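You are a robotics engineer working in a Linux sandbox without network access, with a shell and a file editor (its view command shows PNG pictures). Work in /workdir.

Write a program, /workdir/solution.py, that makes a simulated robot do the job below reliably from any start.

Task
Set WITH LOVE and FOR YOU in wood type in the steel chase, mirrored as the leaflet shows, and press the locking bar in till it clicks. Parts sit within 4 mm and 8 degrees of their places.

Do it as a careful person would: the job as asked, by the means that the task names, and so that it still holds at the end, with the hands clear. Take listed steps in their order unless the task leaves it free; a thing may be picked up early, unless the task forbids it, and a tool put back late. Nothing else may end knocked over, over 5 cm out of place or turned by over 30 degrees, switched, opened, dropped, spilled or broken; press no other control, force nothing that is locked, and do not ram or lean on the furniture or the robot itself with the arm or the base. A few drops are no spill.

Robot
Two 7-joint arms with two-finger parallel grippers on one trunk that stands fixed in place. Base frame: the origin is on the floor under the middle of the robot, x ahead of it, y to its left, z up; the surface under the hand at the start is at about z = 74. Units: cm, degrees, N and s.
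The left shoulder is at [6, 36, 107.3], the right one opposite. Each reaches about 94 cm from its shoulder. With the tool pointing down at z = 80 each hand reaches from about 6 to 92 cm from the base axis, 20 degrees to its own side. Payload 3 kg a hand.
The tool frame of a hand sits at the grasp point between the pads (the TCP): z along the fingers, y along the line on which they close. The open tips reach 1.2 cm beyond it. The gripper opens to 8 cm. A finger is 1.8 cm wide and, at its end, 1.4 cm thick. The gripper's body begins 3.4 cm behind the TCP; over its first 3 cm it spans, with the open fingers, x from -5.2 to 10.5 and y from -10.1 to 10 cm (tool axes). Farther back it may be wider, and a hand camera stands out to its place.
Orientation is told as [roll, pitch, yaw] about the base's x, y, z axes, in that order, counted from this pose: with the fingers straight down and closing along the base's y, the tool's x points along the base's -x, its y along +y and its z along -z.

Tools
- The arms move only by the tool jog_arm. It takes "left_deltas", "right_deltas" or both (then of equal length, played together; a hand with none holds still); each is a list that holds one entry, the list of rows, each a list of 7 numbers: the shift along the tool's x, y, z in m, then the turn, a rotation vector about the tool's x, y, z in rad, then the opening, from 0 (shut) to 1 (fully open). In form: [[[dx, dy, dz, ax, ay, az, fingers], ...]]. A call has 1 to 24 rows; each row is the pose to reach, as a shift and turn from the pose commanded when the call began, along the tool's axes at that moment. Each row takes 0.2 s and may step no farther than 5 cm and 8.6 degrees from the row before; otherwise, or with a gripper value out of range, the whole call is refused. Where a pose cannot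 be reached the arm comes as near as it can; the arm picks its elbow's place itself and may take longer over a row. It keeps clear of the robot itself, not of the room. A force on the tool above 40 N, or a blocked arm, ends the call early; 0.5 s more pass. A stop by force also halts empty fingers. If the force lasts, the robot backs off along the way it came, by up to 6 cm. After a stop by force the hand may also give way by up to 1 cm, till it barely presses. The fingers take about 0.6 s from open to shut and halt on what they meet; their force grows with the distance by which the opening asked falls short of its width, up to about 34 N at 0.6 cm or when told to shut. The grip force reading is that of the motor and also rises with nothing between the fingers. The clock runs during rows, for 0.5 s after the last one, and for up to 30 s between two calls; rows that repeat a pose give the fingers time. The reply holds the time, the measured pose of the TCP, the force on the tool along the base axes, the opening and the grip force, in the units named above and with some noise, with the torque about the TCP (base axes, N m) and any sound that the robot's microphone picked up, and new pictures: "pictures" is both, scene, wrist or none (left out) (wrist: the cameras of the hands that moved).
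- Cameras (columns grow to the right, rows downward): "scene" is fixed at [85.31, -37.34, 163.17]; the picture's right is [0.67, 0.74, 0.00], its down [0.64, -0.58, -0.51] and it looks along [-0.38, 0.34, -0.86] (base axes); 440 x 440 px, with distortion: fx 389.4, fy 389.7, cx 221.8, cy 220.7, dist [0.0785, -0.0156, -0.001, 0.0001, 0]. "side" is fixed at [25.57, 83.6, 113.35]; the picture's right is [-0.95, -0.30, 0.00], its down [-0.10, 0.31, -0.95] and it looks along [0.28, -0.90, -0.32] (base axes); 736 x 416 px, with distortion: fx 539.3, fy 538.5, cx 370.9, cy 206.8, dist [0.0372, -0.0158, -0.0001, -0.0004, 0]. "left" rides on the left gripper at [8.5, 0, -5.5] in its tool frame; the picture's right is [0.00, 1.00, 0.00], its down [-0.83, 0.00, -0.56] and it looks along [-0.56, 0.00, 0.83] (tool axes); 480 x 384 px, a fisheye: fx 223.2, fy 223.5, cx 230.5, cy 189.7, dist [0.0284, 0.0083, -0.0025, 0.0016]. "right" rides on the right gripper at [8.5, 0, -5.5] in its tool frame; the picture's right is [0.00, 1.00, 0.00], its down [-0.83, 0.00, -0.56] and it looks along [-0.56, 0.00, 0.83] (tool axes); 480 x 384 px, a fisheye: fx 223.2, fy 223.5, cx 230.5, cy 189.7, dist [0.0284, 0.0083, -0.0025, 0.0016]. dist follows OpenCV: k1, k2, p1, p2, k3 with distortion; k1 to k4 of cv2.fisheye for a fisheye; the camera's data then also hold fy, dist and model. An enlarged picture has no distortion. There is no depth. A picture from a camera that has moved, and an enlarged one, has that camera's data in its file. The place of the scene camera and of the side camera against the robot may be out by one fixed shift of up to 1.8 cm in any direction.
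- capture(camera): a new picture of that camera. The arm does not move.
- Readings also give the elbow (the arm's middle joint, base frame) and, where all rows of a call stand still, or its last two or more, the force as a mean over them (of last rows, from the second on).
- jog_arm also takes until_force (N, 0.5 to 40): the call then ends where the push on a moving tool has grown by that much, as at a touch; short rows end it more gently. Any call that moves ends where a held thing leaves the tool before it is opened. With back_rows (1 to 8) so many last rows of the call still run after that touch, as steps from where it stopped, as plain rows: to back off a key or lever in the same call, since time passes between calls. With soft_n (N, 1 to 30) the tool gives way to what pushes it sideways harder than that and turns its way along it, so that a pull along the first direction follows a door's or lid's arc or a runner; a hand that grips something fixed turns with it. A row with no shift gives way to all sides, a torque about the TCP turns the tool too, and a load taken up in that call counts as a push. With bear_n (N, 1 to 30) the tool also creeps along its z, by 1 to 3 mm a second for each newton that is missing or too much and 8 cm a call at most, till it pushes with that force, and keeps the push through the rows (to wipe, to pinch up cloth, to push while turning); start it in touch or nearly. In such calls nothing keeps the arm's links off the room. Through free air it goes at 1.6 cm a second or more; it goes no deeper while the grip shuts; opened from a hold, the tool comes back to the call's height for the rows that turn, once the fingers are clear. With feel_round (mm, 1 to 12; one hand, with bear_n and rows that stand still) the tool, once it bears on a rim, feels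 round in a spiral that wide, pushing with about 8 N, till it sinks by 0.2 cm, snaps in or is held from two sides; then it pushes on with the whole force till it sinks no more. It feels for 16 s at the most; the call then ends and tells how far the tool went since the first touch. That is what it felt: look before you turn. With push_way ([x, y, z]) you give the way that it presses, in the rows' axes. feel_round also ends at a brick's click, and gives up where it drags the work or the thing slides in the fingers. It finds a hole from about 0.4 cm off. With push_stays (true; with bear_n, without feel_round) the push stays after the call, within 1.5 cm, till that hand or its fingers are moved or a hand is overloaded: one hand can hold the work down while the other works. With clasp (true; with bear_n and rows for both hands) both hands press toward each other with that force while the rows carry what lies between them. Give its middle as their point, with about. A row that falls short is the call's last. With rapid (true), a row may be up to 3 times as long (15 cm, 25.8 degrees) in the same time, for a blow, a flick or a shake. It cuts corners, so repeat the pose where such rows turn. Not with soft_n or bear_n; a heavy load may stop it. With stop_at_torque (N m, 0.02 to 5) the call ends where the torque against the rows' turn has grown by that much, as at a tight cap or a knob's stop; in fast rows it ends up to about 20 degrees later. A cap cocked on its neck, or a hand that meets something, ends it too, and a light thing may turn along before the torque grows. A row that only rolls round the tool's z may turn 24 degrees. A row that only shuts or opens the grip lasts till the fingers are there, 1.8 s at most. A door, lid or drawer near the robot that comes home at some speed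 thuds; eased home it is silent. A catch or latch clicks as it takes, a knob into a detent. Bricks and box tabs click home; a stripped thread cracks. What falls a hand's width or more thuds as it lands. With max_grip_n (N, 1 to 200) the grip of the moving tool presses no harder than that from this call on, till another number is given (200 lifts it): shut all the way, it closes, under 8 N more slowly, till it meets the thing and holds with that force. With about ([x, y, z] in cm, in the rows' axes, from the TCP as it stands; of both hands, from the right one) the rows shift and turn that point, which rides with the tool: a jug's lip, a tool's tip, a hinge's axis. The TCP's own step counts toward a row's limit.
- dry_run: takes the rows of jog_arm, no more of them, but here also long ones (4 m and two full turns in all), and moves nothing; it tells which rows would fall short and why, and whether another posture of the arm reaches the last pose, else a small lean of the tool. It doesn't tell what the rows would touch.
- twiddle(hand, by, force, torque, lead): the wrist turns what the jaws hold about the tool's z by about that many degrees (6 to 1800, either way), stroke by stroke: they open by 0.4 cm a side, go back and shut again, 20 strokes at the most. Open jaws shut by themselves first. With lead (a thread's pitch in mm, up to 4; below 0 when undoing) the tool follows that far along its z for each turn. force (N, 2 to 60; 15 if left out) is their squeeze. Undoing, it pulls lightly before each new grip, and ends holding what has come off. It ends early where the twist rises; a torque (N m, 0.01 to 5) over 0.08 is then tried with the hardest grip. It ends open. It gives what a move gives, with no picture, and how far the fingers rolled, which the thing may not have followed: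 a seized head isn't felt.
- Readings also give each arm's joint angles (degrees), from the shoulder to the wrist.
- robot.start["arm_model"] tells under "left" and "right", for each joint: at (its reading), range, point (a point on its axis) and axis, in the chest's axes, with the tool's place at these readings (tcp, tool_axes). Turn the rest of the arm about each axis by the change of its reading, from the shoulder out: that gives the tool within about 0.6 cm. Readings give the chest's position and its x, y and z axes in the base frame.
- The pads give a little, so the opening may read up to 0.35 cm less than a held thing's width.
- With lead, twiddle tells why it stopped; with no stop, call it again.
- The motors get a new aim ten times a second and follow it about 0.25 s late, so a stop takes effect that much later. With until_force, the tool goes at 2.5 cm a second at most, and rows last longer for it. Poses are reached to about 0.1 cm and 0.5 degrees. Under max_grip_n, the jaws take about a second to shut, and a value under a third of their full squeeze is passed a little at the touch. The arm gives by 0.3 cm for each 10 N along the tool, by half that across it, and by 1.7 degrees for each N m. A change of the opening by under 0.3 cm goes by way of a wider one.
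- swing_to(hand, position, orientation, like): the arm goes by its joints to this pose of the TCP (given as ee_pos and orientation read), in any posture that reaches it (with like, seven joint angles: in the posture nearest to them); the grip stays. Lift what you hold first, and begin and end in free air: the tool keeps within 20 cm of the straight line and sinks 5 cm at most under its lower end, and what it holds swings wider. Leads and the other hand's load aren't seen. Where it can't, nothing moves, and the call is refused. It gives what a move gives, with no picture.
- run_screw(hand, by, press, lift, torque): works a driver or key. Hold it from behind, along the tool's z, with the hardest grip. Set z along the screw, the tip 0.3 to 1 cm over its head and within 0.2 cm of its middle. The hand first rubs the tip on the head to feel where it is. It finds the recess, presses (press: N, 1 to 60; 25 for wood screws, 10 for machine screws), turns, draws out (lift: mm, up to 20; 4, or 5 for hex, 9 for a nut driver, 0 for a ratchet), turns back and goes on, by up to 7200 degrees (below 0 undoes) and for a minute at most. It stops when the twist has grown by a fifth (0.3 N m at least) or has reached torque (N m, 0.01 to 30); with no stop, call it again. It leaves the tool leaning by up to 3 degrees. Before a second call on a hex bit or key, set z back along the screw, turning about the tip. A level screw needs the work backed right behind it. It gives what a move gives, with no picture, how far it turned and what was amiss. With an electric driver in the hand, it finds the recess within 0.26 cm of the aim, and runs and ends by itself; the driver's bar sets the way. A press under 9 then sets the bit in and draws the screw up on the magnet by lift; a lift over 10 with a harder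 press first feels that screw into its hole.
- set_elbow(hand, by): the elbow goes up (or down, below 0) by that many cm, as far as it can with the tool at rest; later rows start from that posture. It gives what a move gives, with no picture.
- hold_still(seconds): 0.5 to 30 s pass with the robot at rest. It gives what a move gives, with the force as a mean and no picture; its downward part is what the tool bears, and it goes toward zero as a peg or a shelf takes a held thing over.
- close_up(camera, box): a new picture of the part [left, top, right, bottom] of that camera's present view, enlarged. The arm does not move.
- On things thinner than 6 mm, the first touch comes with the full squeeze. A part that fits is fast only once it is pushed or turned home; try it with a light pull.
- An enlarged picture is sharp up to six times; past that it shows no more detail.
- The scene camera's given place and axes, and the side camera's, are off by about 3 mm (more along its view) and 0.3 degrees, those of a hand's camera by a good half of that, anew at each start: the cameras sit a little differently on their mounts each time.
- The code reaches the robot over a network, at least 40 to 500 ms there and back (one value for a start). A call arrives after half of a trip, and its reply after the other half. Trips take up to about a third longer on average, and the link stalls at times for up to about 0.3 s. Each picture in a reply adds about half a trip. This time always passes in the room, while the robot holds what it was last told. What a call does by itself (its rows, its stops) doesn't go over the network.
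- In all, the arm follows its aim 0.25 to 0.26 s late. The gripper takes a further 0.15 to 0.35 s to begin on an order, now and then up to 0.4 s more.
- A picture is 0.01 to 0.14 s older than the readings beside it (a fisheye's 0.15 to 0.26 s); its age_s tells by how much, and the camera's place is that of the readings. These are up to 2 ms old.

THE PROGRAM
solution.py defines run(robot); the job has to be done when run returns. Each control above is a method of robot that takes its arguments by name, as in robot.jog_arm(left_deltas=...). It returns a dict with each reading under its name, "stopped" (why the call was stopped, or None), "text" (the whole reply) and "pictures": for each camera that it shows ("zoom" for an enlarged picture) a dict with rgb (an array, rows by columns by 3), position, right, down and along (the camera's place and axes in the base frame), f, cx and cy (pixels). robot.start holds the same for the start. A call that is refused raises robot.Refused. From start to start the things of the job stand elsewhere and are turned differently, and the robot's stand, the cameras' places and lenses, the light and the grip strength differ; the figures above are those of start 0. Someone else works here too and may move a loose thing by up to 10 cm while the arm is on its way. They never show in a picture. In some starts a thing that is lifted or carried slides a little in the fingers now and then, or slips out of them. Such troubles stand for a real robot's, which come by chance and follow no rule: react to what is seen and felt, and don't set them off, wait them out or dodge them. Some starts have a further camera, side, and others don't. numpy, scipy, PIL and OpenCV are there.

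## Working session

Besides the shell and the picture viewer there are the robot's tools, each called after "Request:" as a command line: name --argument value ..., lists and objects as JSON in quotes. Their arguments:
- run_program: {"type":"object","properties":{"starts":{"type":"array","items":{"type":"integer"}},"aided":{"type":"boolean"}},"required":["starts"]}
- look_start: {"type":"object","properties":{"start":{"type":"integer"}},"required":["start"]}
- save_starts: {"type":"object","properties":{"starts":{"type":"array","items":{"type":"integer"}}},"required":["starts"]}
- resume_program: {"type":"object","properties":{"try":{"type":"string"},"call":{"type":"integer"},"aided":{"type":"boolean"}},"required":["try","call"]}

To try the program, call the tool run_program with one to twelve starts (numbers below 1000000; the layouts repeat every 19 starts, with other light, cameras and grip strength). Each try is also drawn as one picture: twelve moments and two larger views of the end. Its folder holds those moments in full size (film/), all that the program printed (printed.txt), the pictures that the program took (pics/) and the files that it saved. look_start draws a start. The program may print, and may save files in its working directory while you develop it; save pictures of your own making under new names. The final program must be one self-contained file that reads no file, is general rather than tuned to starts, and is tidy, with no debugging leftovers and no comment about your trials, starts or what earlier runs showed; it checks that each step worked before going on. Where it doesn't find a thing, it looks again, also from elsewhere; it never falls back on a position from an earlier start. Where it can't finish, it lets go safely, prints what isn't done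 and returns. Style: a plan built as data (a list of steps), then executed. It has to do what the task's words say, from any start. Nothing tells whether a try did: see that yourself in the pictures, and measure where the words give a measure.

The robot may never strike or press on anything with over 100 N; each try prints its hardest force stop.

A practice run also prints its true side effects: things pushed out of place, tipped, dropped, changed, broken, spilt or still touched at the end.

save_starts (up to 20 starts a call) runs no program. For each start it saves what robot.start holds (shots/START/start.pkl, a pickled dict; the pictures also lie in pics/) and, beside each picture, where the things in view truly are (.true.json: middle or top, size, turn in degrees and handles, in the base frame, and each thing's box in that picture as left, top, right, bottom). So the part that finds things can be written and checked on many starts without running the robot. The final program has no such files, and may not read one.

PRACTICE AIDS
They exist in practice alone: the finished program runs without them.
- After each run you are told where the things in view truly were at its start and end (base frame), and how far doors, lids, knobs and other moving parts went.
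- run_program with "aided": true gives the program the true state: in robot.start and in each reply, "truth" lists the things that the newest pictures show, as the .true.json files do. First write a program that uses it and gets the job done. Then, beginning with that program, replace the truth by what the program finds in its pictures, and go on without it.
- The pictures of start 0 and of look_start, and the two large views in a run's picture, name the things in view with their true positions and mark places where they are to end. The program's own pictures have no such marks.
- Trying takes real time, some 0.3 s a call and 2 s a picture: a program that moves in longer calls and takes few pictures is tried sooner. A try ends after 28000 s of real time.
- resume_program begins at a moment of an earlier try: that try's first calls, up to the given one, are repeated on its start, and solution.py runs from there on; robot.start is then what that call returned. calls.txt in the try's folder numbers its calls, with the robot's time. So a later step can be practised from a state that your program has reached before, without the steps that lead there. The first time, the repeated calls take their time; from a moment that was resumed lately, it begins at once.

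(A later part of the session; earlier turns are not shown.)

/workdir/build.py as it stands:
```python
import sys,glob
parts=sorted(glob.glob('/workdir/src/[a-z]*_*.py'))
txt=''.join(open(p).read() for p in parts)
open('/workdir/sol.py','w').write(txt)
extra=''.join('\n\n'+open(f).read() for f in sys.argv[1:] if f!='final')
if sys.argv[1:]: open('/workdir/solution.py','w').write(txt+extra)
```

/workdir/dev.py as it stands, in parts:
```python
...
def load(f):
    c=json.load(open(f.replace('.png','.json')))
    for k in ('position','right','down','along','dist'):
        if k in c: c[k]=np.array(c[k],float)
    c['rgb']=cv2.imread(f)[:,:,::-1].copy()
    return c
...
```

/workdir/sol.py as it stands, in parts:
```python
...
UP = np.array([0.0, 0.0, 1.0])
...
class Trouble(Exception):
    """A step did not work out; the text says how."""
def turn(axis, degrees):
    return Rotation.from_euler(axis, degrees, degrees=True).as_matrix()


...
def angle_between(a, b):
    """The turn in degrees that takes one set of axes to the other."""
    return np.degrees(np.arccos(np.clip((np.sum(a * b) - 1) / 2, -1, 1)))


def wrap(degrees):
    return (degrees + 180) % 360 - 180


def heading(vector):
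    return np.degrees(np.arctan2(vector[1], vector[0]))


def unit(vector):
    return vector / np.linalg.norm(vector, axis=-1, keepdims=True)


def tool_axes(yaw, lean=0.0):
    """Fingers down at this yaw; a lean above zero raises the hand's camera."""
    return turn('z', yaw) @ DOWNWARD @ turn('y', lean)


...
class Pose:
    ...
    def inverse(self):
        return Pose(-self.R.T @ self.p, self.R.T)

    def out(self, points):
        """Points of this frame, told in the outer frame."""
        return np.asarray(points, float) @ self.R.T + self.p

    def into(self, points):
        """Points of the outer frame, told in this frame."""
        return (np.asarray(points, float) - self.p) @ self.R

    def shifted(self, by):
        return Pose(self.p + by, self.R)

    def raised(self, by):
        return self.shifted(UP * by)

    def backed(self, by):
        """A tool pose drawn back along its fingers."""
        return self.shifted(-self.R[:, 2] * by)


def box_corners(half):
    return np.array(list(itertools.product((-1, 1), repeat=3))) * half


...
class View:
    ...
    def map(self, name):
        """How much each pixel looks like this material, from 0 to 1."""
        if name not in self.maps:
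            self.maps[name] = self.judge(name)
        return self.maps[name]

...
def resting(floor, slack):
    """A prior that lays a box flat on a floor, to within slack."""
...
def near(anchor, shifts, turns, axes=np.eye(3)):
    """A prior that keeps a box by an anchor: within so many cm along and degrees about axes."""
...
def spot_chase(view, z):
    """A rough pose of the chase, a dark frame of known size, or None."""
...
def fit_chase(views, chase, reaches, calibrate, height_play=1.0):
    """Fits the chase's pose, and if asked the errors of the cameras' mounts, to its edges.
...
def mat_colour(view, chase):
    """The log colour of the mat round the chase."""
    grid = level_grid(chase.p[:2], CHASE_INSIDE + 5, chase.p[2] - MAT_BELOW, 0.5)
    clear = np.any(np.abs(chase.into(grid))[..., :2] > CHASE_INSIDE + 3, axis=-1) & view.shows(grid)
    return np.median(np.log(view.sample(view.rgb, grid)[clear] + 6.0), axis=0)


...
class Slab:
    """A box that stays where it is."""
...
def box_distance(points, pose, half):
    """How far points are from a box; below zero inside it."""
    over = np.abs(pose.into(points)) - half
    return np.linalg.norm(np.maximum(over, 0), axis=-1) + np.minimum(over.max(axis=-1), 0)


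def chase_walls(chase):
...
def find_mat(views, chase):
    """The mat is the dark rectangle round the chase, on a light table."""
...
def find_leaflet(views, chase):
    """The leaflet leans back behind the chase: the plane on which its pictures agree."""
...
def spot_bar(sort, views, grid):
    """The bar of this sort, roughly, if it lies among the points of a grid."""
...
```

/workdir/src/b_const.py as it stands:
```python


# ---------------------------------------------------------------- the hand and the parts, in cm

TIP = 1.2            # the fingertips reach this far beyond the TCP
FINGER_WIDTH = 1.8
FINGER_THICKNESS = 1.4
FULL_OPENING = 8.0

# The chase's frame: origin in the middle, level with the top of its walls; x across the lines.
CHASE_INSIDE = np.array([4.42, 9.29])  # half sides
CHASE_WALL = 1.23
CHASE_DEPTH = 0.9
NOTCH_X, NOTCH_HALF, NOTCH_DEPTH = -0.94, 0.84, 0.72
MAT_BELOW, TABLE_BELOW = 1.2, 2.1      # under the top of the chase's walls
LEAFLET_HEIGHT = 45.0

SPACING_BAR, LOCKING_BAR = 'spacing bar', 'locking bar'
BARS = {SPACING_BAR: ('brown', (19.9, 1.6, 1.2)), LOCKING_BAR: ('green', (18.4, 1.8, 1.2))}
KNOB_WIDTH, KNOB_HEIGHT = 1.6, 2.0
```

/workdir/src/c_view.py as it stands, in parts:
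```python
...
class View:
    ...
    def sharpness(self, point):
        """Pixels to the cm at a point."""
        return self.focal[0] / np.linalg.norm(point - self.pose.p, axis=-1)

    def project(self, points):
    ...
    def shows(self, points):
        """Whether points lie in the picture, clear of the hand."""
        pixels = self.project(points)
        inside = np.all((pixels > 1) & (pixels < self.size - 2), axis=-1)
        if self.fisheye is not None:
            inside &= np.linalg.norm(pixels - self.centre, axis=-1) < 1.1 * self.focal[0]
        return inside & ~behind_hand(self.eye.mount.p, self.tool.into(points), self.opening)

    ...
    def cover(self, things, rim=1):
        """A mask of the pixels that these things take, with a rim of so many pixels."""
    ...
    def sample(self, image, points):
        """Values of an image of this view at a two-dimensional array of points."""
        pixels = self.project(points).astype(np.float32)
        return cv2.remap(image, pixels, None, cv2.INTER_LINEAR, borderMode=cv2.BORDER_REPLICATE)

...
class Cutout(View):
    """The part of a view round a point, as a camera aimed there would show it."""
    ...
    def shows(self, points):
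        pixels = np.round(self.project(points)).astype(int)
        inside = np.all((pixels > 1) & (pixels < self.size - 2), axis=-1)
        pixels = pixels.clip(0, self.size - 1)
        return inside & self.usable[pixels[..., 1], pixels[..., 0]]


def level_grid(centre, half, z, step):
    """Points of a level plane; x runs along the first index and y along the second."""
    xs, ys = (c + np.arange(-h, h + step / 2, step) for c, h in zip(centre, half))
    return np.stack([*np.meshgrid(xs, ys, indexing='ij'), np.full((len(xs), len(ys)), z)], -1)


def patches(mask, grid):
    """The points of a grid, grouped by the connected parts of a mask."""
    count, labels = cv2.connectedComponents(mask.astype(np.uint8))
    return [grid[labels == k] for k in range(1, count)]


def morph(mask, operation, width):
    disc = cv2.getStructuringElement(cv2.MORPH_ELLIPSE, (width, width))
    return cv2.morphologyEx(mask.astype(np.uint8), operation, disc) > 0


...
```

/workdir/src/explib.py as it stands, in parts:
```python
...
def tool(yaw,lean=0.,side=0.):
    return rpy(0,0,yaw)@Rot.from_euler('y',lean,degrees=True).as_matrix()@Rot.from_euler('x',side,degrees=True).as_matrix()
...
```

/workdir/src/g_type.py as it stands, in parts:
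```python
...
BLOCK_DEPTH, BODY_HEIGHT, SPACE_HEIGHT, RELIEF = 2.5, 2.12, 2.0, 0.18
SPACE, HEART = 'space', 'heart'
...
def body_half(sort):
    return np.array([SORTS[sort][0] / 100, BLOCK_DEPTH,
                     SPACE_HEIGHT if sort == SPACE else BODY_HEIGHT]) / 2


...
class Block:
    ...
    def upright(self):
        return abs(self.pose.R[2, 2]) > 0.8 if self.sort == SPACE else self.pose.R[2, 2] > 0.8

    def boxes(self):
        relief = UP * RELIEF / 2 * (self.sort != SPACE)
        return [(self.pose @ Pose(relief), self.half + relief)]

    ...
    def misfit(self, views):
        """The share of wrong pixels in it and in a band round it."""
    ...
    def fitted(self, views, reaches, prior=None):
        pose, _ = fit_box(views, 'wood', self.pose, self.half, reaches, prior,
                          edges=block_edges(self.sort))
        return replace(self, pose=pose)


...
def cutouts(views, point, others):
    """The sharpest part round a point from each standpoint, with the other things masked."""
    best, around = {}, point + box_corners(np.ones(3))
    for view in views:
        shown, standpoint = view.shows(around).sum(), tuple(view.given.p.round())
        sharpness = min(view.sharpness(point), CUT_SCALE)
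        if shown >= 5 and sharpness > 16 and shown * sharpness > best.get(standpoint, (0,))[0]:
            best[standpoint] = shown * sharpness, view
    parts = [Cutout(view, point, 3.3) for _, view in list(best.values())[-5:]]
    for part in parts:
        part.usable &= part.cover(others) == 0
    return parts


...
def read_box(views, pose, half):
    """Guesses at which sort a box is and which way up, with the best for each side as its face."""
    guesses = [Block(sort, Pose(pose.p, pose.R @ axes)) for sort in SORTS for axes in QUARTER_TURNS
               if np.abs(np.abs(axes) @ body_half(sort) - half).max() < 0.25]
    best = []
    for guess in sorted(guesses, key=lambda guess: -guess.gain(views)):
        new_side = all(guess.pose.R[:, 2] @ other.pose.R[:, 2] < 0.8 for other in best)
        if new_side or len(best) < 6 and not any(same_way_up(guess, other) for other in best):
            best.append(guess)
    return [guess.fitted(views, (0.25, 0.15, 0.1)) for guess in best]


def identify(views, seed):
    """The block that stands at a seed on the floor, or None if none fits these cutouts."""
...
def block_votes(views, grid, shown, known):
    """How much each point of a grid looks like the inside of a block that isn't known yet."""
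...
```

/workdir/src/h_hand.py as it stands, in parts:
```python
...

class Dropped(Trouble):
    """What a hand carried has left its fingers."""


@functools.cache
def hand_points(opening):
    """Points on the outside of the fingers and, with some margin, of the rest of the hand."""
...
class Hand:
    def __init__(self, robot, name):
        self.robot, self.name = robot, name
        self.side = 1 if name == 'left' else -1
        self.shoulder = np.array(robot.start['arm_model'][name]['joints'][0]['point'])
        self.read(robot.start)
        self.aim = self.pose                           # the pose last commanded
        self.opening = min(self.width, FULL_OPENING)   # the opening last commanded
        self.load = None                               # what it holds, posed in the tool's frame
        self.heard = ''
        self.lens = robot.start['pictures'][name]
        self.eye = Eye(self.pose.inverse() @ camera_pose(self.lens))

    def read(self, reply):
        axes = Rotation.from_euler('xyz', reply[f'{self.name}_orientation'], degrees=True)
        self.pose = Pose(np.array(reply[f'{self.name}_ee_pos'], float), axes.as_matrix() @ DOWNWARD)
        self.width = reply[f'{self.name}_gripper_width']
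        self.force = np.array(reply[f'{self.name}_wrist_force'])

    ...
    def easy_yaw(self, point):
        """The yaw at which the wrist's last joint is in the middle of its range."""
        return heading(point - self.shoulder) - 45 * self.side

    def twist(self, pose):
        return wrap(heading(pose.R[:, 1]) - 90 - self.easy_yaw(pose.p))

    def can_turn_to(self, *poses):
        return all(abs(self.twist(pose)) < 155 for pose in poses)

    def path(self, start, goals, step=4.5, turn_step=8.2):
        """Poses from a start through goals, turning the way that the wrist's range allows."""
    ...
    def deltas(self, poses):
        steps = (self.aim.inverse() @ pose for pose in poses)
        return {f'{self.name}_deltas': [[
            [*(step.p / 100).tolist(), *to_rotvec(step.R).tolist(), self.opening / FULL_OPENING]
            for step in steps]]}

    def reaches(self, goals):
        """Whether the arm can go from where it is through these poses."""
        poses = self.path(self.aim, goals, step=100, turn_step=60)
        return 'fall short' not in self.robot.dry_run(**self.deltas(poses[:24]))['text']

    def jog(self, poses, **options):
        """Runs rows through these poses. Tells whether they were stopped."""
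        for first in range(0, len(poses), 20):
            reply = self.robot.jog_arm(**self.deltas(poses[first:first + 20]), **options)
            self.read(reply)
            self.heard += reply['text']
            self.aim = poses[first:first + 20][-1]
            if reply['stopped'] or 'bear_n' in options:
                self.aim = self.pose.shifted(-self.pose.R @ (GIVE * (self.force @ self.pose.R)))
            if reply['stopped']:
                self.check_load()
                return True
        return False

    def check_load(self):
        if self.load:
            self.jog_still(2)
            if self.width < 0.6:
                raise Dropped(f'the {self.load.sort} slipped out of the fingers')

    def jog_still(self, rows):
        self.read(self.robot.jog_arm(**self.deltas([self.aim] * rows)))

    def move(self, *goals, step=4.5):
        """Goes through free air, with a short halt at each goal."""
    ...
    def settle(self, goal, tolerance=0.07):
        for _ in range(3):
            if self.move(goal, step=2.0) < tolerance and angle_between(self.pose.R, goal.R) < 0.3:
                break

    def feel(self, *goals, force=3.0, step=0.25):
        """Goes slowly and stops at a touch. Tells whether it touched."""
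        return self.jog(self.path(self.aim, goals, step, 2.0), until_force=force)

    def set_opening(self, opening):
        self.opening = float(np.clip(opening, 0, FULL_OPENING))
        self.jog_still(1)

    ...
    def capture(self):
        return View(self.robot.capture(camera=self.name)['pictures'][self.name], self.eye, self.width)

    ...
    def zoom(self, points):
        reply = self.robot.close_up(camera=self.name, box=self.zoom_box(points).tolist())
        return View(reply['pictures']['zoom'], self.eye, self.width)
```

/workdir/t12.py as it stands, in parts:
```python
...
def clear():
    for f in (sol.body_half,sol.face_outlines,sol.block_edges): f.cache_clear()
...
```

View /workdir/w/m.png

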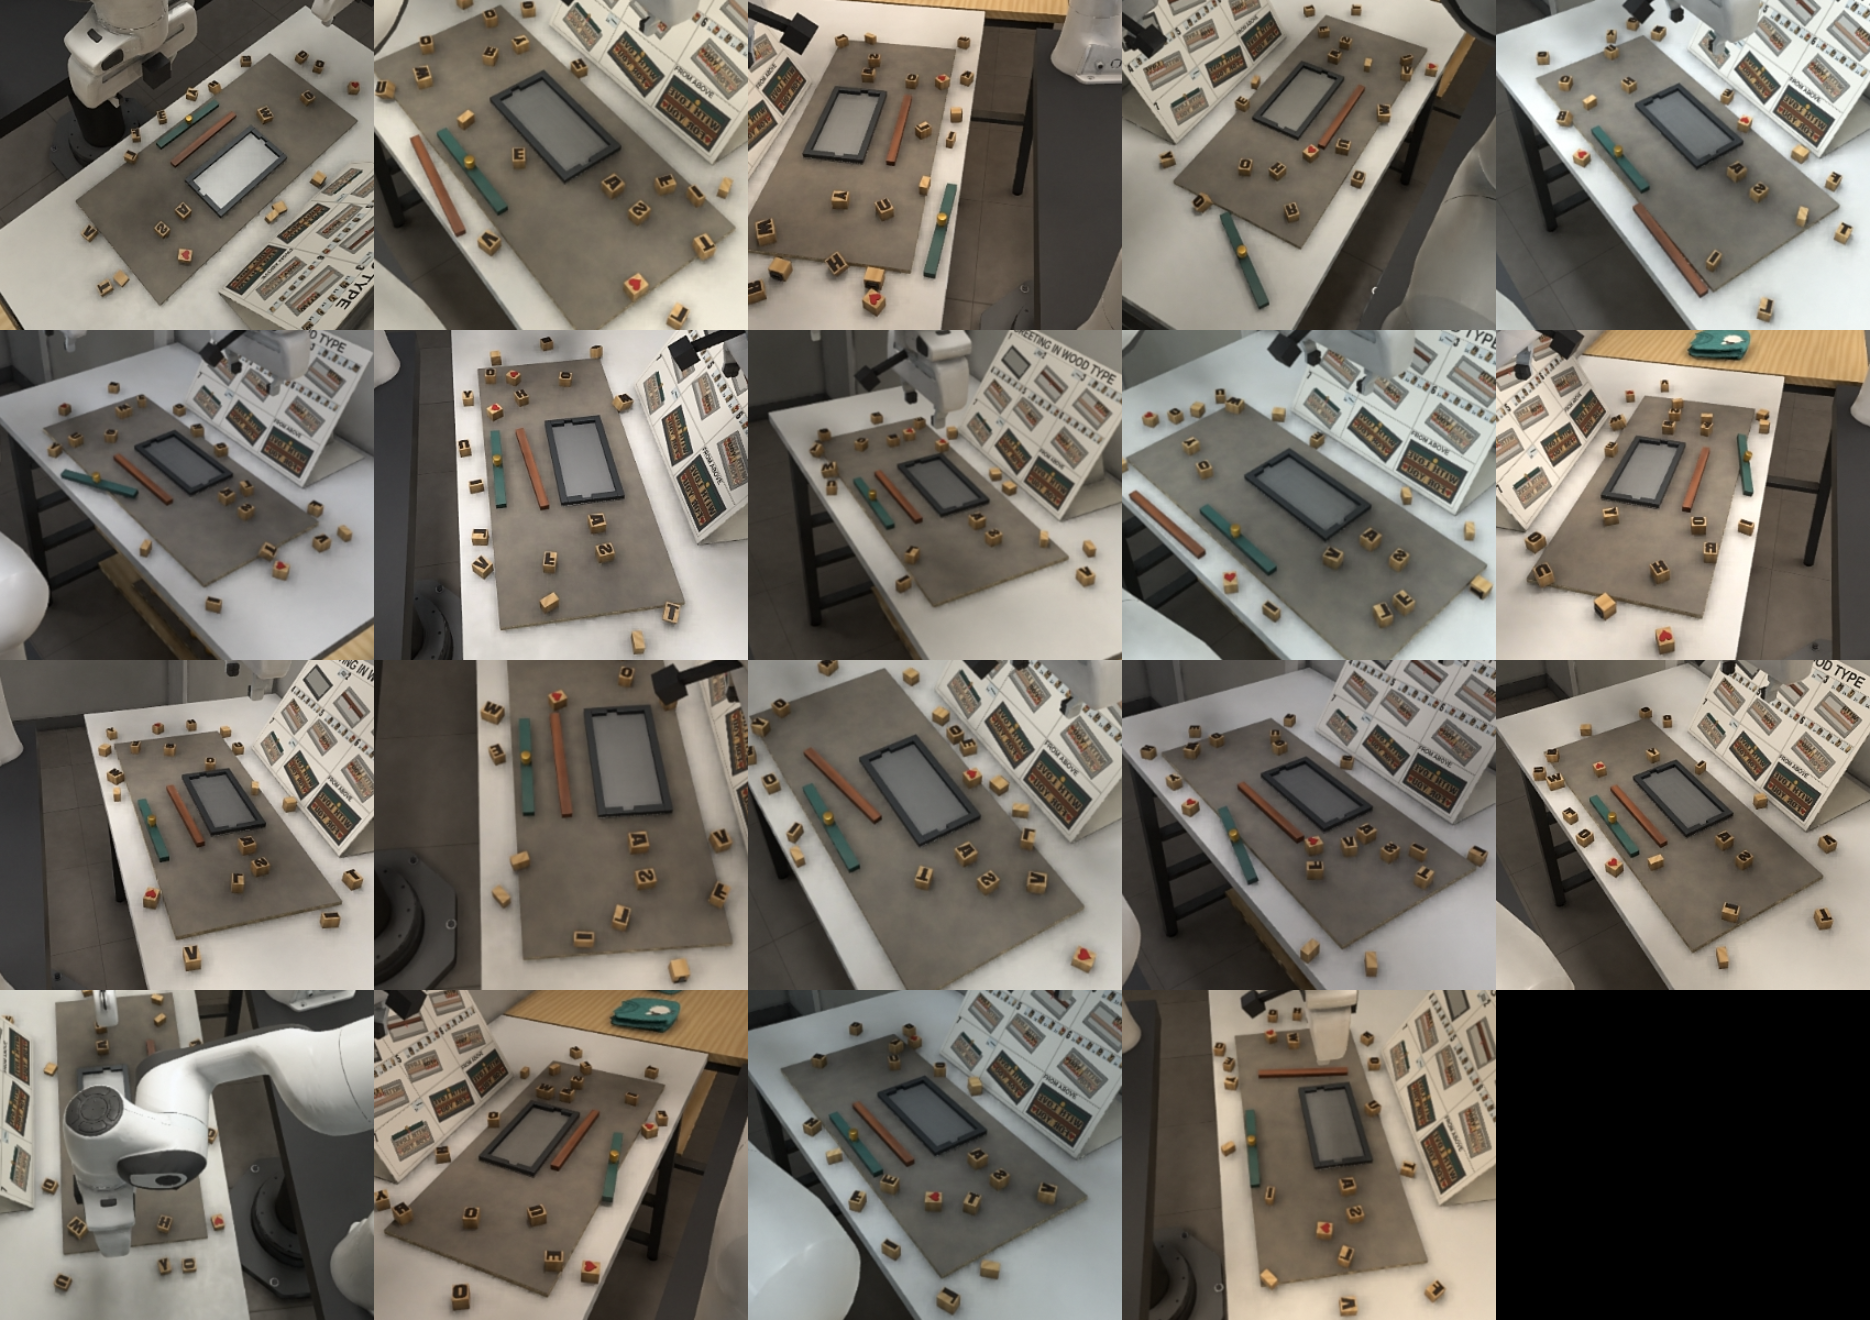

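```bash
cd /workdir; python3 - <<'E'
import re
p='src/h_hand.py'; t=open(p).read()
t=t.replace("""        self.shoulder = np.array(robot.start['arm_model'][name]['joints'][0]['point'])
""","""        self.shoulder = np.add(robot.start['chest position'], robot.start['arm_model'][name]['point'][0])
        self.park = Pose(self.shoulder + (32, 6 * self.side, -5), tool_axes(0))
""")
t=t.replace("""            if reply['stopped']:
                self.check_load()
                return True
        return False

    def check_load(self):
        if self.load:
            self.jog_still(2)
            if self.width < 0.6:
                raise Dropped(f'the {self.load.sort} slipped out of the fingers')

    def jog_still(self, rows):
        self.read(self.robot.jog_arm(**self.deltas([self.aim] * rows)))
""","""            if reply['stopped'] and self.load:
                self.jog_still(1)
            if self.load and self.width < 0.6:
                lost, self.load = self.load, None
                raise Trouble(f'the {lost.sort} slipped out of the fingers')
            if reply['stopped']:
                return True
        return False

    def jog_still(self, rows):
        self.read(self.robot.jog_arm(**self.deltas([self.aim] * rows)))
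""")
t=t.replace('''class Dropped(Trouble):
    """What a hand carried has left its fingers."""


''','')
open(p,'w').write(t)
p='src/b_const.py'; t=open(p).read()
t=t.replace("FULL_OPENING = 8.0\n","FULL_OPENING = 8.0\nGIVE = np.array([0.015, 0.015, 0.03])  # of the arm, for each newton along the tool's axes\n")
open(p,'w').write(t)

p='src/g_type.py'; t=open(p).read()
t=t.replace('''    parts = [Cutout(view, point, 3.3) for _, view in list(best.values())[-5:]]
    for part in parts:
        part.usable &= part.cover(others) == 0
    return parts
''','''    parts = [Cutout(view, point, 3.3) for _, view in list(best.values())[-5:]]
    for part in parts:
        part.usable &= part.cover(others) == 0
    return parts
''')
t=t.replace('''               if np.abs(np.abs(axes) @ body_half(sort) - half).max() < 0.25]
''','''               if np.abs(np.abs(axes) @ body_half(sort) - half).max() < 0.25
               and (sort != SPACE or (pose.R @ axes)[2, 2] > -0.5)]
''')
t=t.replace("return abs(self.pose.R[2, 2]) > 0.8 if self.sort == SPACE else self.pose.R[2, 2] > 0.8","return self.pose.R[2, 2] > 0.8")
open(p,'w').write(t)
E
cat > src/i_bench.py <<'E'


# ---------------------------------------------------------------- what is known of the bench

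class Bench:
    def __init__(self, chase):
        self.chase, self.mat, self.leaflet = chase, None, None
        self.things = []  # the blocks and bars that have been made out
        self.lumps = []   # wood that hasn't

    def fixtures(self):
        table = Slab(self.chase @ Pose(-UP * (TABLE_BELOW + 5)), np.array([90, 90, 5.0]))
        return [table, *chase_walls(self.chase), *filter(None, [self.mat])]

    def others(self, thing):
        return [other for other in self.things if other is not thing]

    def floor(self, points):
        """The height of the chase's bed, the mat or the table, whichever is under each point."""
        in_chase = np.all(np.abs(self.chase.into(points))[..., :2] < CHASE_INSIDE, axis=-1)
        on_mat = np.all(np.abs(self.mat.pose.into(points))[..., :2] < self.mat.half[:2], axis=-1)
        return self.chase.p[2] - np.select([in_chase, on_mat], [CHASE_DEPTH, MAT_BELOW], TABLE_BELOW)

    def room(self, points, but=None, most=2.0):
        """How near points come to anything but one thing, counted up to most."""
        least = most
        if self.leaflet:
            least = min(least, box_distance(points, self.leaflet.pose, self.leaflet.half).min())
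        low = points[points[:, 2] < self.chase.p[2] + 3 + most]
        if len(low):
            middle, radius = (low.min(0) + low.max(0)) / 2, np.linalg.norm(np.ptp(low, axis=0)) / 2
            for thing in self.fixtures() + self.others(but) + self.lumps:
                for pose, half in thing.boxes():
                    if np.linalg.norm(pose.p - middle) < radius + np.linalg.norm(half) + least:
                        least = min(least, box_distance(low, pose, half).min())
        return least

    def grid(self, centre=None, half=(25, 50)):
        """Points a little over the floor, round a centre or all over the work area."""
        centre = self.chase.out((-2, 0, 0)) if centre is None else centre
        grid = level_grid(centre[:2], half, 0, 0.25)
        grid[..., 2] = (self.floor(grid) if self.mat else self.chase.p[2] - MAT_BELOW) + 0.6
        return grid

    def prior(self, thing):
        """Where a thing lies flat its height is that of the floor; else it is about as it was."""
        foot = thing.pose.p[2] - np.abs(thing.pose.R[2]) @ thing.half
        floor = self.floor(thing.pose.out(box_corners(0.7 * thing.half))).max()
        if np.abs(thing.pose.R[2]).max() > np.cos(np.radians(4)) and abs(foot - floor) < 0.3:
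            return resting(floor, 0.01)
        return near(thing.pose, (0.3, 0.3, 0.08), (2, 2, 4))

    def forget_missing(self, view):
        """Forgets the things that a picture shows to be gone from where they were."""
        for thing in list(self.things):
            corners = thing.pose.out(box_corners(thing.half))
            if view.shows(corners).all() and view.sharpness(thing.pose.p) > 6.5:
                own = (view.cover([thing], 0) > 0) & (view.cover(self.others(thing), 0) == 0)
                if own.sum() > 60 and view.map(thing.material)[own].mean() < 0.2:
                    self.things.remove(thing)

    def strange_wood(self, view):
        """Patches of wood in a picture that belong to nothing known, as points in the room."""
        grid = self.grid()
        wood = view.map('wood') * (1 - view.cover([*self.things, self.leaflet]))
        mask = morph((view.sample(wood, grid) > 0.5) & view.shows(grid), cv2.MORPH_CLOSE, 5)
        return [part for part in patches(morph(mask, cv2.MORPH_OPEN, 3), grid) if len(part) > 20]

    def add_bars(self, views):
        for sort in BARS.keys() - {thing.sort for thing in self.things}:
            bar = spot_bar(sort, views, self.grid())
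            if bar:
                bar = bar.fitted(views, (1.0, 0.7, 0.5, 0.3))
                self.things.append(bar.fitted(views, (0.3, 0.2), self.prior(bar)))

    def add_blocks(self, wide, sharp, grid):
        """Adds the new blocks that stand on a grid. What can't be made out is kept as a lump."""
        shown = np.array([view.shows(grid) & (view.sample(view.cover([self.leaflet], 0), grid) == 0)
                          for view in wide])
        untried, failed = np.ones(grid.shape[:2]), []
        while True:
            votes = block_votes(wide, grid, shown, self.things) * untried
            if votes.max() < 0.2:
                break
            seed = grid[np.unravel_index(votes.argmax(), votes.shape)] - UP * 0.6
            untried *= np.linalg.norm((grid - seed)[..., :2], axis=-1) > 1.3
            if not self.add_block(sharp, seed):
                failed.append(seed)
        for seed in failed:
            if self.room(seed[None] + UP) > 0.5 and not self.add_block(sharp, seed):
                self.lumps.append(Slab(Pose(seed + UP * 1.4), np.array([1.5, 1.5, 1.4])))

    def add_block(self, views, seed):
        parts = cutouts(views, seed + UP, self.things)
        block = identify(parts, seed)
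        if block:
            self.things.append(block.fitted(parts, (0.15, 0.1), self.prior(block)))
        return block
E
cat > src/j_ways.py <<'E'


# ---------------------------------------------------------------- ways to take hold and put down

@dataclass
class Carry:
    hand: Hand
    thing: object
    hold: Pose       # the tool in the thing's frame, as it lies
    load: Pose       # the thing in the tool's frame, once the fingers have shut
    target: Pose     # where the thing goes
    opening: float = FULL_OPENING

    @property
    def take(self):
        return self.thing.pose @ self.hold

    @property
    def leave(self):
        return self.target @ self.load.inverse()


def look_alikes(thing):
    """The turns of a thing's own frame after which it looks the same."""
    flips = [np.eye(3), turn('z', 180), turn('x', 180), turn('y', 180)]
    return flips[:4 if thing.sort == SPACE else 2 if thing.sort in (*BARS, 'I', 'O') else 1]


def axes_closing_along(direction, lean=0.0):
    """The tool as upright as this closing direction allows, then leaned."""
    down = unit(direction * direction[2] - UP)
    return np.stack([np.cross(direction, down), direction, down], axis=1) @ turn('y', lean)


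def away(tool, by):
    """A tool pose lifted in the plane of its pads."""
    return tool.shifted(-axes_closing_along(tool.R[:, 1])[:, 2] * by)


def least_turn(a, b):
    """The smallest rotation that takes one direction to another."""
    return Rotation.align_vectors([b], [a])[0].as_matrix()


def nearest_axis(axes, direction):
    both = np.hstack([axes, -axes])
    return both[:, np.argmax(direction @ both)]


def fit_fingers(bench, carry):
    """Finds an opening with which the hand gets to its hold. Tells whether there is one."""
    take, thing = carry.take, carry.thing
    if abs(take.R[2, 1]) > 0.55 or not carry.hand.can_turn_to(take):
        return False
    width = 2 * np.abs(carry.hold.R[:, 1]) @ thing.half if thing.sort != LOCKING_BAR else KNOB_WIDTH
    for margin, wanted in ((1.6, 0.15), (1.0, 0.15), (0.6, 0.1), (0.45, 0.05)):
        points = hand_points(round(width + margin, 1))
        if all(bench.room(away(take, by).out(points), thing) > wanted + 0.05 * by
               for by in (0, 1, 2.5, HOVER)):
            carry.opening = width + margin
            return True
    return False


def setting_carries(bench, hands, thing, step):
    """The carries that take a thing straight to its place in the chase, the best first."""
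    for hand, (along, high, yaw), alike in itertools.product(hands, step.holds(), look_alikes(thing)):
        target = bench.chase @ Pose(np.array([step.x, step.y, thing.half[2] - CHASE_DEPTH]),
                                    turn('z', -90) @ alike)
        leave = bench.chase @ Pose(np.array([step.x, step.y, high - CHASE_DEPTH]) + along,
                                   tool_axes(yaw))
        carry = Carry(hand, thing, target.inverse() @ leave, leave.inverse() @ target, target)
        if carry.take.R[2, 2] < -0.8 and hand.can_turn_to(leave) and fit_fingers(bench, carry):
            yield carry


def free_spots(bench, thing):
    """Points of the mat with room round them, the best first."""
    spots = bench.mat.pose.out(level_grid((0, 0), bench.mat.half[:2] - 3, bench.mat.half[2], 1.5))
    spots = spots.reshape(-1, 3)
    room = np.min([box_distance(spots + UP * 0.5, *box)
                   for other in chase_walls(bench.chase) + bench.others(thing) + bench.lumps
                   for box in other.boxes()], axis=0)
    room = np.minimum(room, box_distance(spots, bench.leaflet.pose, bench.leaflet.half) - 9)
    score = np.minimum(room, 5.5) - 0.05 * np.linalg.norm(spots - thing.pose.p, axis=1)
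    return spots[[k for k in np.argsort(-score)[:60:4] if room[k] > 2.5]]


def free_holds(thing, flip):
    """Holds on a block as cost, closing direction, and the leans to take it and to leave it."""
    axes = thing.pose.R
    directions = [(0.0, axes[:, k] * sign) for k in range(3) for sign in (1, -1)]
    if flip:
        leans = [(-35, 50), (-30, 50), (-25, 50), (-20, 50), (-35, 40), (-15, 55)]
        options = [(abs(abs(a - b) - 82) / 10, a, b) for pair in leans for a, b in (pair, pair[::-1])]
    else:
        options = [(abs(lean) / 15, lean, lean) for lean in (0, -15, 15, -30, 30, 45)]
        for yaw in range(0, 360, 10):
            direction = turn('z', yaw)[:, 0]
            askew = np.degrees(np.arccos(min(1, direction @ nearest_axis(axes, direction))))
            directions.append((1 + askew / 6, direction))
    holds = [(cost + more, direction, *leans) for cost, direction in directions
             for more, *leans in options if abs(direction[2]) < 0.55]
    return sorted(holds, key=lambda hold: hold[0])


def staging_carries(bench, hands, thing, flip):
    """The carries that take a block to a free spot; with flip they turn its face upward."""
    spots = free_spots(bench, thing)
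    for (_, closing, first, last), hand in itertools.product(free_holds(thing, flip), hands):
        squared = least_turn(nearest_axis(thing.pose.R, closing), closing) @ thing.pose.R
        take_axes = axes_closing_along(closing, first)
        in_hand = take_axes.T @ squared
        tipped = tool_axes(0, last) @ in_hand
        righting = least_turn(nearest_axis(tipped, UP), UP)
        rise = (righting @ tipped)[2, 2]
        if flip and (abs(rise) if thing.sort == SPACE else rise) < squared[2, 2] + 0.5:
            continue
        if not flip:
            tipped = righting @ tipped
        for back in (0.5, 0.8, 1.1, 1.35):
            take = Pose(thing.pose.p, take_axes).backed(back)
            carry = Carry(hand, thing, thing.pose.inverse() @ take, Pose(UP * back, in_hand), None)
            if fit_fingers(bench, carry) and fit_landing(bench, carry, tipped, spots):
                yield carry
                break


def fit_landing(bench, carry, axes, spots):
    """Finds a spot and a yaw at which to put a block down. Tells whether there are any."""
    height = np.abs(axes[2]) @ carry.thing.half
    points = hand_points(round(carry.opening + 0.6, 1))
    yaws = sorted(range(0, 360, 20), key=lambda yaw: abs(wrap(heading(axes[:, 1]) + yaw)))
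    for spot, yaw in itertools.product(spots, yaws):
        carry.target = Pose(spot + UP * height, turn('z', yaw) @ axes)
        leave = carry.leave
        if leave.out(points)[:, 2].min() < spot[2] + 0.2:
            return False
        if abs(carry.hand.twist(leave)) < 120 and bench.room(leave.out(points), carry.thing) > 0.19:
            if bench.room(leave.out(points[points[:, 2] < -1]), carry.thing) > 0.5:
                return True
    return False
E
cat > src/k_work.py <<'E'


# ---------------------------------------------------------------- getting about and looking

class Looker:
    """Moves the hands safely and keeps the knowledge of the bench up to date."""

    def __init__(self, robot):
        self.left, self.right = self.hands = Hand(robot, 'left'), Hand(robot, 'right')
        self.bench = None

    def hands_for(self, point):
        """Both hands, the one on the point's side first."""
        return self.hands if self.bench.chase.into(point)[1] > 0 else self.hands[::-1]

    def room(self, hand, pose):
        points = hand_points(round(max(hand.width, hand.opening), 1))
        if hand.load:
            points = np.vstack([points, hand.load.pose.out(box_corners(hand.load.half))])
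        return self.bench.room(pose.out(points))

    def routes(self, start, goal):
        yield [goal]
        for back, height in itertools.product((0, 5, 10, 20), (8, 14)):
            level = self.bench.chase.p[2] + height
            rise, fall = (end.raised(max(0, level - end.p[2])) for end in (start, goal))
            inward = self.bench.chase.R @ (-back, 0, 0)
            yield [rise.shifted(inward), fall.shifted(inward), goal]
            yield [rise, rise.shifted(inward), fall.shifted(inward), fall, goal]

    def travel(self, hand, goal):
        """Takes a hand to a pose, clear of everything, with the other hand out of the way."""
        for other in self.hands:
            if other is not hand and np.linalg.norm(other.aim.p - other.park.p) > 2:
                self.go(other, other.park)
        self.go(hand, goal)

    def go(self, hand, goal):
        wanted = min(1.5, self.room(hand, hand.aim), self.room(hand, goal)) - 0.1
        for route in self.routes(hand.aim, goal):
            if all(self.room(hand, pose) > wanted for pose in hand.path(hand.aim, route, 2.5)):
                if hand.move(*route) > 0.5 and hand.move(goal) > 0.5:
                    raise Trouble(f'the {hand.name} hand did not get where it was sent')
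                return
        raise Trouble(f'the {hand.name} hand has no free way')

    def stand_at(self, hand, poses):
        """Takes a hand to the first of these poses that is free. Tells whether one was."""
        for pose in poses:
            if hand.can_turn_to(pose) and self.room(hand, pose) > 1.5 and hand.reaches([pose]):
                self.travel(hand, pose)
                return True
        return False

    def stand_by_chase(self, hand, offset, yaw, lean=0):
        """Stands at an offset from the chase, mirrored for the right hand, or a bit further back."""
        x, y, z = offset
        return self.stand_at(hand, (self.bench.chase @ Pose(
            np.array([x - back, y * hand.side, z]), tool_axes(-hand.side * yaw, lean))
            for back in (0, 3, 6, 10)))

    def find_fixtures(self):
        """Finds the chase and the leaflet from well in front of them."""
        hand, views, chase = self.right, [], None
        self.left.move(self.left.park)
        for y, height in ((20, -6), (48, -6), (34, 2), (6, -2)):
            hand.move(Pose(hand.shoulder + (32, y, height), tool_axes(0, -20)))
            views.append(hand.capture())
            chase = chase or spot_chase(views[-1], TABLE_HEIGHT + TABLE_BELOW)
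            if chase and len(views) > 1:
                self.bench = Bench(chase)
                hand.eye.tint = mat_colour(views[0], chase)
                self.bench.leaflet = find_leaflet(views, chase)
                if self.bench.leaflet:
                    return
        raise Trouble('the chase and the leaflet were not found')

    def measure_chase(self):
        """Measures the chase from all round, which also tells how the cameras really sit."""
        bench, views = self.bench, []
        corners = box_corners(np.r_[CHASE_INSIDE + CHASE_WALL + 1, 0])
        for hand in self.hands[::-1]:
            for offset, yaw, lean in CHASE_STATIONS:
                if self.stand_by_chase(hand, offset, yaw, lean):
                    if not any(view.eye is hand.eye for view in views):
                        hand.eye.tint = mat_colour(hand.capture(), bench.chase)
                    views.append(hand.zoom(bench.chase.out(corners)))
        chase, _ = fit_chase(views, bench.chase, (1.2, 0.8, 0.6), False)
        bench.chase, error = fit_chase(views, chase, (0.6, 0.5, 0.3, 0.2, 0.12, 0.1, 0.1), True)
        if error > 0.06:
            raise Trouble('the chase could not be measured')

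    def zoom_on_strangers(self, hand, view):
        """Enlarged pictures of the unknown wood on the hand's side of the table."""
        def span(points):
            return np.ptp(view.project(points), axis=0).max()

        groups = []
        for part in self.bench.strange_wood(view):
            if self.bench.chase.into(part)[:, 1].mean() * hand.side < -3:
                continue
            around = part.mean(axis=0) + box_corners(np.r_[np.ptp(part, axis=0)[:2] / 2 + 0.7, 1.3])
            group = min(groups, key=lambda group: span(np.vstack([*group, around])), default=None)
            if group and span(np.vstack([*group, around])) < 110:
                group.append(around)
            else:
                groups.append([around])
        return [hand.zoom(np.vstack(group)) for group in groups]

    def survey(self):
        """Looks over the whole table, and closely at whatever is new on it."""
        bench, wide, sharp = self.bench, [], []
        for hand in sorted(self.hands, key=lambda hand: -np.linalg.norm(hand.aim.p - hand.park.p)):
            hand.opening = FULL_OPENING
            for offset, yaw in SURVEY_STATIONS:
                if self.stand_by_chase(hand, offset, yaw):
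                    wide.append(hand.capture())
                    bench.forget_missing(wide[-1])
                    sharp += self.zoom_on_strangers(hand, wide[-1])
        bench.mat = bench.mat or find_mat(wide, bench.chase)
        bench.lumps, known = [], list(bench.things)
        bench.add_bars(wide)
        bench.add_blocks(wide, sharp, bench.grid())
        doubtful = [thing for thing in bench.things if thing not in known and thing.sort not in BARS
                    and (thing.rivals or thing.pose.R[2, 2] < 0.99)]
        for thing in sorted(doubtful + bench.lumps, key=lambda thing: thing.pose.p[1]):
            if thing in bench.things + bench.lumps:
                self.study(thing)

    def study(self, thing):
        """Looks at a block from four sides and makes it out anew."""
        bench, point = self.bench, thing.pose.p
        hand, views = self.hands_for(point)[0], []
        hand.opening = FULL_OPENING
        for side in sorted((-135, -45, 45, 135), reverse=hand.twist(hand.aim) > 0):
            poses = (Pose(point, tool_axes(hand.easy_yaw(point) + side + aside, lean)).backed(back)
                     for back, aside, lean in itertools.product((9, 14, 20), (0, 20, -20), (-15, 5)))
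            if self.stand_at(hand, poses):
                views.append(hand.zoom(point + box_corners(np.array([3.8, 3.8, 1.5]))))
        if len(views) < 2:
            return
        bench.things = bench.others(thing)
        bench.lumps = [lump for lump in bench.lumps if np.linalg.norm(lump.pose.p - point) > 2]
        bench.add_blocks(views, views, bench.grid(point, (2.5, 2.5)))

    def close_view(self, hand, thing):
        """A sharp view of a thing from where the hand is, without what hides or adjoins it."""
        view = hand.zoom(thing.pose.out(box_corners(thing.half + 1.2)))
        if thing.sort in BARS:
            return view
        part, camera = Cutout(view, thing.pose.p, 3.0), view.pose.p
        others = self.bench.others(thing)
        nearer = [other for other in others if np.linalg.norm(other.pose.p - camera)
                  < np.linalg.norm(thing.pose.p - camera) + 0.5]
        own = cv2.erode(part.cover([thing], 0), np.ones((7, 7)))
        part.usable &= (part.cover(nearer) == 0) & (part.cover(others) <= own)
        return part

    def confirm(self, hand, thing):
        """Measures a thing again from close by. Tells whether it is there."""
        view = self.close_view(hand, thing)
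        found = thing.fitted([view], (0.5, 0.3, 0.15, 0.1), self.bench.prior(thing))
        if found.misfit([view]) > (0.4 if thing.sort in BARS else 0.2):
            self.bench.things.remove(thing)
            return False
        thing.pose = found.pose
        return True

    def look_in_hand(self, hand):
        """Measures how the load sits between the pads."""
        held = hand.held()
        view, axes = self.close_view(hand, held), hand.pose.R
        spin = 10 if held.sort == LOCKING_BAR else 0.1
        guesses = [held.fitted([view], (0.4, 0.2, 0.1, 0.1),
                               near(held.pose, (0.3, 0.02, 0.05), (0.1, 1, spin), axes))]
        if guesses[0].misfit([view]) > (0.2 if held.sort in BARS else 0.08):
            for x, z, tilt in itertools.product((-0.5, 0.5), (0, 0.6), (-12, 0, 12)):
                slid = Pose(held.pose.p + axes @ (x, 0, z), axes @ turn('y', tilt) @ axes.T @ held.pose.R)
                guesses.append(replace(held, pose=slid).fitted(
                    [view], (0.6, 0.4, 0.2, 0.1, 0.1), near(slid, (1, 0.02, 1), (0.1, 15, spin), axes)))
        best = min(guesses, key=lambda guess: guess.misfit([view]) + 0.02 * (guess is not guesses[0]))
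        if best.misfit([view]) > (0.4 if held.sort in BARS else 0.2):
            raise Trouble(f'the {held.sort} does not sit as expected in the fingers')
        hand.load.pose = hand.pose.inverse() @ best.pose
E
cat > src/l_set.py <<'E'


# ---------------------------------------------------------------- the job

@dataclass
class Step:
    """A part and its place in the chase's frame."""
    sort: str
    x: float
    y: float = 0.0
    ends_line: bool = False

    def holds(self):
        """Where the tool may be when the part is home: offset, height over the bed, and yaw."""
        if self.sort == SPACING_BAR:
            return [(np.array([0, -along * np.sign(yaw), 0]), 1.5, yaw)
                    for along in (1, 2.5, -1, 4, -3) for yaw in (90, -90)]
        if self.sort == LOCKING_BAR:
            return [(np.array([0.25, 0, 0]), 2.75, yaw) for yaw in (0, 180)]
        off_neighbour = max(0, FINGER_WIDTH / 2 + 0.25 - body_half(self.sort)[0])
        return [(np.array([0, off_neighbour, 0]), 2.6, yaw) for yaw in (90, -90)]


def line(sorts, x):
    """The steps for a line. Seen from the robot it runs from right to left, as type does."""
    widths = np.array([2 * body_half(sort)[0] for sort in sorts])
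    gap = (2 * CHASE_INSIDE[1] - widths.sum()) / (len(sorts) + 1)
    middles = np.cumsum(widths + gap) - widths / 2 - CHASE_INSIDE[1]
    return [Step(sort, x, y, y == middles[-1]) for sort, y in zip(sorts, middles)]


PLAN = [
    Step(SPACING_BAR, NOTCH_X),
    *line([*'WITH', SPACE, *'LOVE'], FAR_LINE),
    *line([HEART, *'FOR', SPACE, *'YOU', HEART], NEAR_LINE),
    Step(LOCKING_BAR, LOCKING_X),
]


class Typesetter(Looker):
    def choose(self, sort):
        """The loose thing that is most likely of this sort and the least trouble."""
        def doubt(thing):
            rivals = [rival.sort for rival in getattr(thing, 'rivals', ())]
            if thing.sort == sort:
                return bool(rivals) + 0.5 * (thing.pose.R[2, 2] < 0.99)
            return 2 if sort in rivals else np.inf

        for again in (False, True):
            loose = [thing for thing in self.bench.things if not thing.is_set and doubt(thing) < np.inf]
            if loose:
                return min(loose, key=doubt)
            if not again:
                self.survey()
        raise Trouble(f'no {sort} was found')

    def first_in_reach(self, carries):
        for carry in itertools.islice(carries, 12):
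            if carry.hand.reaches([away(carry.take, HOVER), carry.take, carry.leave.raised(HOVER),
                                   carry.leave]):
                return carry
        return None

    def pick(self, carry):
        hand, thing = carry.hand, carry.thing
        hand.opening = carry.opening
        self.travel(hand, away(carry.take, HOVER))
        if not self.confirm(hand, thing):
            raise Trouble(f'the {thing.sort} is not where it was')
        if not fit_fingers(self.bench, carry):
            return False
        hand.opening, take = carry.opening, carry.take
        hand.settle(away(take, 2.2))
        if hand.feel(take):
            raise Trouble(f'the fingers met something on the way to the {thing.sort}')
        hand.settle(take)
        hand.set_opening(0)
        hand.jog_still(2)
        width = KNOB_WIDTH if thing.sort == LOCKING_BAR else 2 * np.abs(carry.load.R[1]) @ thing.half
        if not width - 0.45 < hand.width < carry.opening - 0.2:
            hand.set_opening(carry.opening)
            raise Trouble(f'the fingers did not get hold of the {thing.sort}')
        self.bench.things.remove(thing)
        missed = hand.pose.into(take.p) * (1, 0, 1)
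        hand.load = replace(thing, pose=carry.load.shifted(missed))
        hand.move(away(take, 1.5), away(take, HOVER), step=1.5)
        return True

    def let_go(self, hand, opening):
        """Opens the fingers and lifts them clear. Gives the thing as it was left."""
        thing, hand.load = hand.held(), None
        self.bench.things.append(thing)
        hand.set_opening(opening)
        hand.jog_still(2)
        hand.move(away(hand.aim, 2), step=0.6)
        hand.move(away(hand.aim, HOVER - 2))
        return thing

    def put_down(self, hand, target):
        """Puts the load down on the mat and looks how it has come to lie."""
        self.travel(hand, (target @ hand.load.pose.inverse()).raised(HOVER - 1))
        hand.move((target @ hand.load.pose.inverse()).raised(2.5))
        hand.feel(hand.aim.raised(-3.2), force=2.5)
        thing = self.let_go(hand, hand.width + 1.2)
        if thing.sort not in BARS:
            self.study(thing)

    def stage(self, thing):
        """Brings a block into the open, and face up if that can be done in the same move."""
        hands = self.hands_for(thing.pose.p)
        sure_of_face = all(rival.pose.R[:, 2] @ thing.pose.R[:, 2] > 0.8 for rival in thing.rivals)
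        in_the_open = self.bench.room(thing.pose.p[None] + UP * 6, thing, 12) > 11.9 or thing.is_staged
        carry = None
        if not thing.upright and (sure_of_face or in_the_open):
            carry = self.first_in_reach(staging_carries(self.bench, hands, thing, flip=True))
        carry = carry or self.first_in_reach(staging_carries(self.bench, hands, thing, flip=False))
        if not carry:
            raise Trouble(f'there is no way to take hold of the {thing.sort}')
        if self.pick(carry):
            self.put_down(carry.hand, carry.target)

    def fetch(self, step):
        """Gets the part of a step into a hand, held so that it can go in."""
        for _ in range(6):
            thing = self.choose(step.sort)
            hands = self.hands_for(thing.pose.p)
            carry = thing.sort == step.sort and self.first_in_reach(
                setting_carries(self.bench, hands, thing, step))
            if carry and self.pick(carry):
                return carry
            if not carry and thing.sort in BARS:
                break
            if not carry:
                self.stage(thing)
        raise Trouble(f'the {step.sort} could not be taken up the right way')

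    def over(self, carry, x, y, z, yaw=0.0):
        """The tool's pose that has the load at an offset from its place, in the chase's axes."""
        place = Pose(carry.target.p + self.bench.chase.R @ (x, y, z), turn('z', yaw) @ carry.target.R)
        return place @ carry.hand.load.pose.inverse()

    def height(self, carry):
        """How high the load is over its place."""
        return carry.hand.held().pose.p[2] - carry.target.p[2]

    def wiggle(self, carry, x, y, offsets):
        """Bears lightly on the load and works it about till it is down. Tells whether it is."""
        for first in range(0, len(offsets), 12):
            if self.height(carry) < 0.25:
                break
            level = self.height(carry)
            carry.hand.jog([self.over(carry, x + dx, y + dy, level, yaw)
                            for dx, dy, yaw in offsets[first:first + 12] for _ in range(2)], bear_n=4)
        return self.height(carry) < 0.25

    def lay_spacing_bar(self, step, carry):
        hand = carry.hand
        self.travel(hand, self.over(carry, 0, 0, 4))
        self.look_in_hand(hand)
        hand.settle(self.over(carry, 0, 0, 1.5), 0.04)
        hand.feel(self.over(carry, 0, 0, -0.3), step=0.1)
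        if not self.wiggle(carry, 0, 0, spiral(0.25, 0.25, 0.8, 96)):
            raise Trouble('the spacing bar does not go into its notches')
        return self.let_go(hand, 3.0)

    def set_block(self, step, carry):
        hand, ledge = carry.hand, CHASE_DEPTH + 0.15
        self.travel(hand, self.over(carry, 2.8 * np.sign(step.x), 0, 4.5))
        self.look_in_hand(hand)
        aside, entry = -0.2 * (step.x < 0), -0.12 if step.ends_line else 0.3
        hand.settle(self.over(carry, aside, 0.3, 2.9))
        if not hand.feel(self.over(carry, aside, 0.3, ledge)):
            hand.move(self.over(carry, 0, entry, ledge), step=0.15)
            hand.feel(self.over(carry, 0, entry, -0.3), step=0.15)
        if not self.wiggle(carry, 0, entry, spiral(0.25, 0.25, 0, 36)):
            raise Trouble(f'the {step.sort} does not go down into the chase')
        hand.move(self.over(carry, 0, 0, self.height(carry) + 0.04), step=0.1)
        return self.let_go(hand, BLOCK_DEPTH + 0.4)

    def lock(self, step, carry):
        hand, ledge = carry.hand, CHASE_DEPTH + 0.2
        self.travel(hand, self.over(carry, 1.0, 0, 4.5))
        self.look_in_hand(hand)
        hand.settle(self.over(carry, 0.6, 0, 2.9))
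        hand.heard = ''
        if not hand.feel(self.over(carry, 0.6, 0, ledge)):
            hand.move(self.over(carry, -0.08, 0, ledge), step=0.1)
            hand.feel(self.over(carry, -0.08, 0, -0.3), step=0.1)
        self.wiggle(carry, -0.05, 0, spiral(0.15, 0.25, 0.6, 48))
        for force in (10, 20, 30):
            if 'click' not in hand.heard:
                hand.jog([hand.aim] * 10, bear_n=force)
        if 'click' not in hand.heard:
            raise Trouble('the locking bar did not click')
        return self.let_go(hand, 3.5)

    def carry_out(self, step):
        carry = self.fetch(step)
        action = {SPACING_BAR: self.lay_spacing_bar, LOCKING_BAR: self.lock}.get(step.sort, self.set_block)
        thing = action(step, carry)
        if not self.confirm(carry.hand, thing):
            raise Trouble(f'the {step.sort} is not to be seen in its place')
        off = np.linalg.norm(thing.pose.p - carry.target.p)
        if off > 0.35 or angle_between(thing.pose.R, carry.target.R) > 6:
            raise Trouble(f'the {step.sort} does not sit in its place')
        thing.is_set = True

    def clear_hands(self):
        """Lifts the hands off whatever they were at, and puts down what they hold."""
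        for hand in self.hands:
            if self.room(hand, hand.aim) < 1.5:
                hand.move(away(hand.aim, 4), step=1.0)
            if hand.load:
                thing = hand.held()
                carry = Carry(hand, thing, hand.load.pose.inverse(), hand.load.pose, None, hand.width)
                flat = least_turn(nearest_axis(thing.pose.R, UP), UP) @ thing.pose.R
                if not fit_landing(self.bench, carry, flat, free_spots(self.bench, thing)):
                    raise Trouble(f'there is no room to put the {thing.sort} down')
                self.put_down(hand, carry.target)

    def work(self, step):
        for tries_left in range(4, -1, -1):
            try:
                return self.carry_out(step)
            except Trouble as trouble:
                print(f'Trouble: {trouble}.')
                self.clear_hands()
                if not tries_left:
                    raise
                self.survey()


def spiral(x, y, yaw, count):
    """Offsets that swing wider and wider in x, y and yaw, each at its own pace."""
    return [((0.25 + 0.75 * k / count) * np.array([x, y, yaw]) * np.sin(np.array([1.3, 0.47, 0.8]) * k))
            for k in range(1, count + 1)]


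def run(robot):
    setter, done = Typesetter(robot), 0
    try:
        setter.find_fixtures()
        setter.measure_chase()
        setter.survey()
        for step in PLAN:
            setter.work(step)
            done += 1
        print('Both lines are set and the locking bar has clicked.')
    except (Trouble, robot.Refused) as trouble:
        print(f'Stopped: {trouble}. Not set:', ', '.join(step.sort for step in PLAN[done:]))
    if setter.bench:
        for hand in setter.hands:
            setter.go(hand, hand.park)
E
cat >> src/b_const.py <<'E'

TABLE_HEIGHT = 74.0  # roughly
FAR_LINE, NEAR_LINE, LOCKING_X = 1.34, -3.08, 3.48
HOVER = 6.0          # the hand looks at a thing from this far over its hold

# Where the left hand stands to look, from the chase: offset, yaw and lean. The right is mirrored.
CHASE_STATIONS = [((-3, 0, 13), 10, 10), ((0, 2, 14), 90, 0), ((-1, 0, 16), 90, 30), ((0, 0, 12), 170, 0)]
SURVEY_STATIONS = [((-16, 20, 22), 0), ((-5, 32, 22), 90), ((4, 22, 22), 170)]
E
python3 build.py; python3 -c "import sol; print([(s.sort,round(s.y,2)) for s in sol.PLAN])"
```

```text
[('spacing bar', 0.0), ('W', np.float64(-7.66)), ('I', np.float64(-5.38)), ('T', np.float64(-3.7)), ('H', np.float64(-1.58)), ('space', np.float64(0.25)), ('L', np.float64(1.93)), ('O', np.float64(4.0)), ('V', np.float64(6.23)), ('E', np.float64(8.31)), ('heart', np.float64(-8.21)), ('F', np.float64(-6.18)), ('O', np.float64(-4.1)), ('R', np.float64(-1.93)), ('space', np.float64(-0.15)), ('Y', np.float64(1.63)), ('O', np.float64(3.8)), ('U', np.float64(6.03)), ('heart', np.float64(8.21)), ('locking bar', 0.0)]
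```

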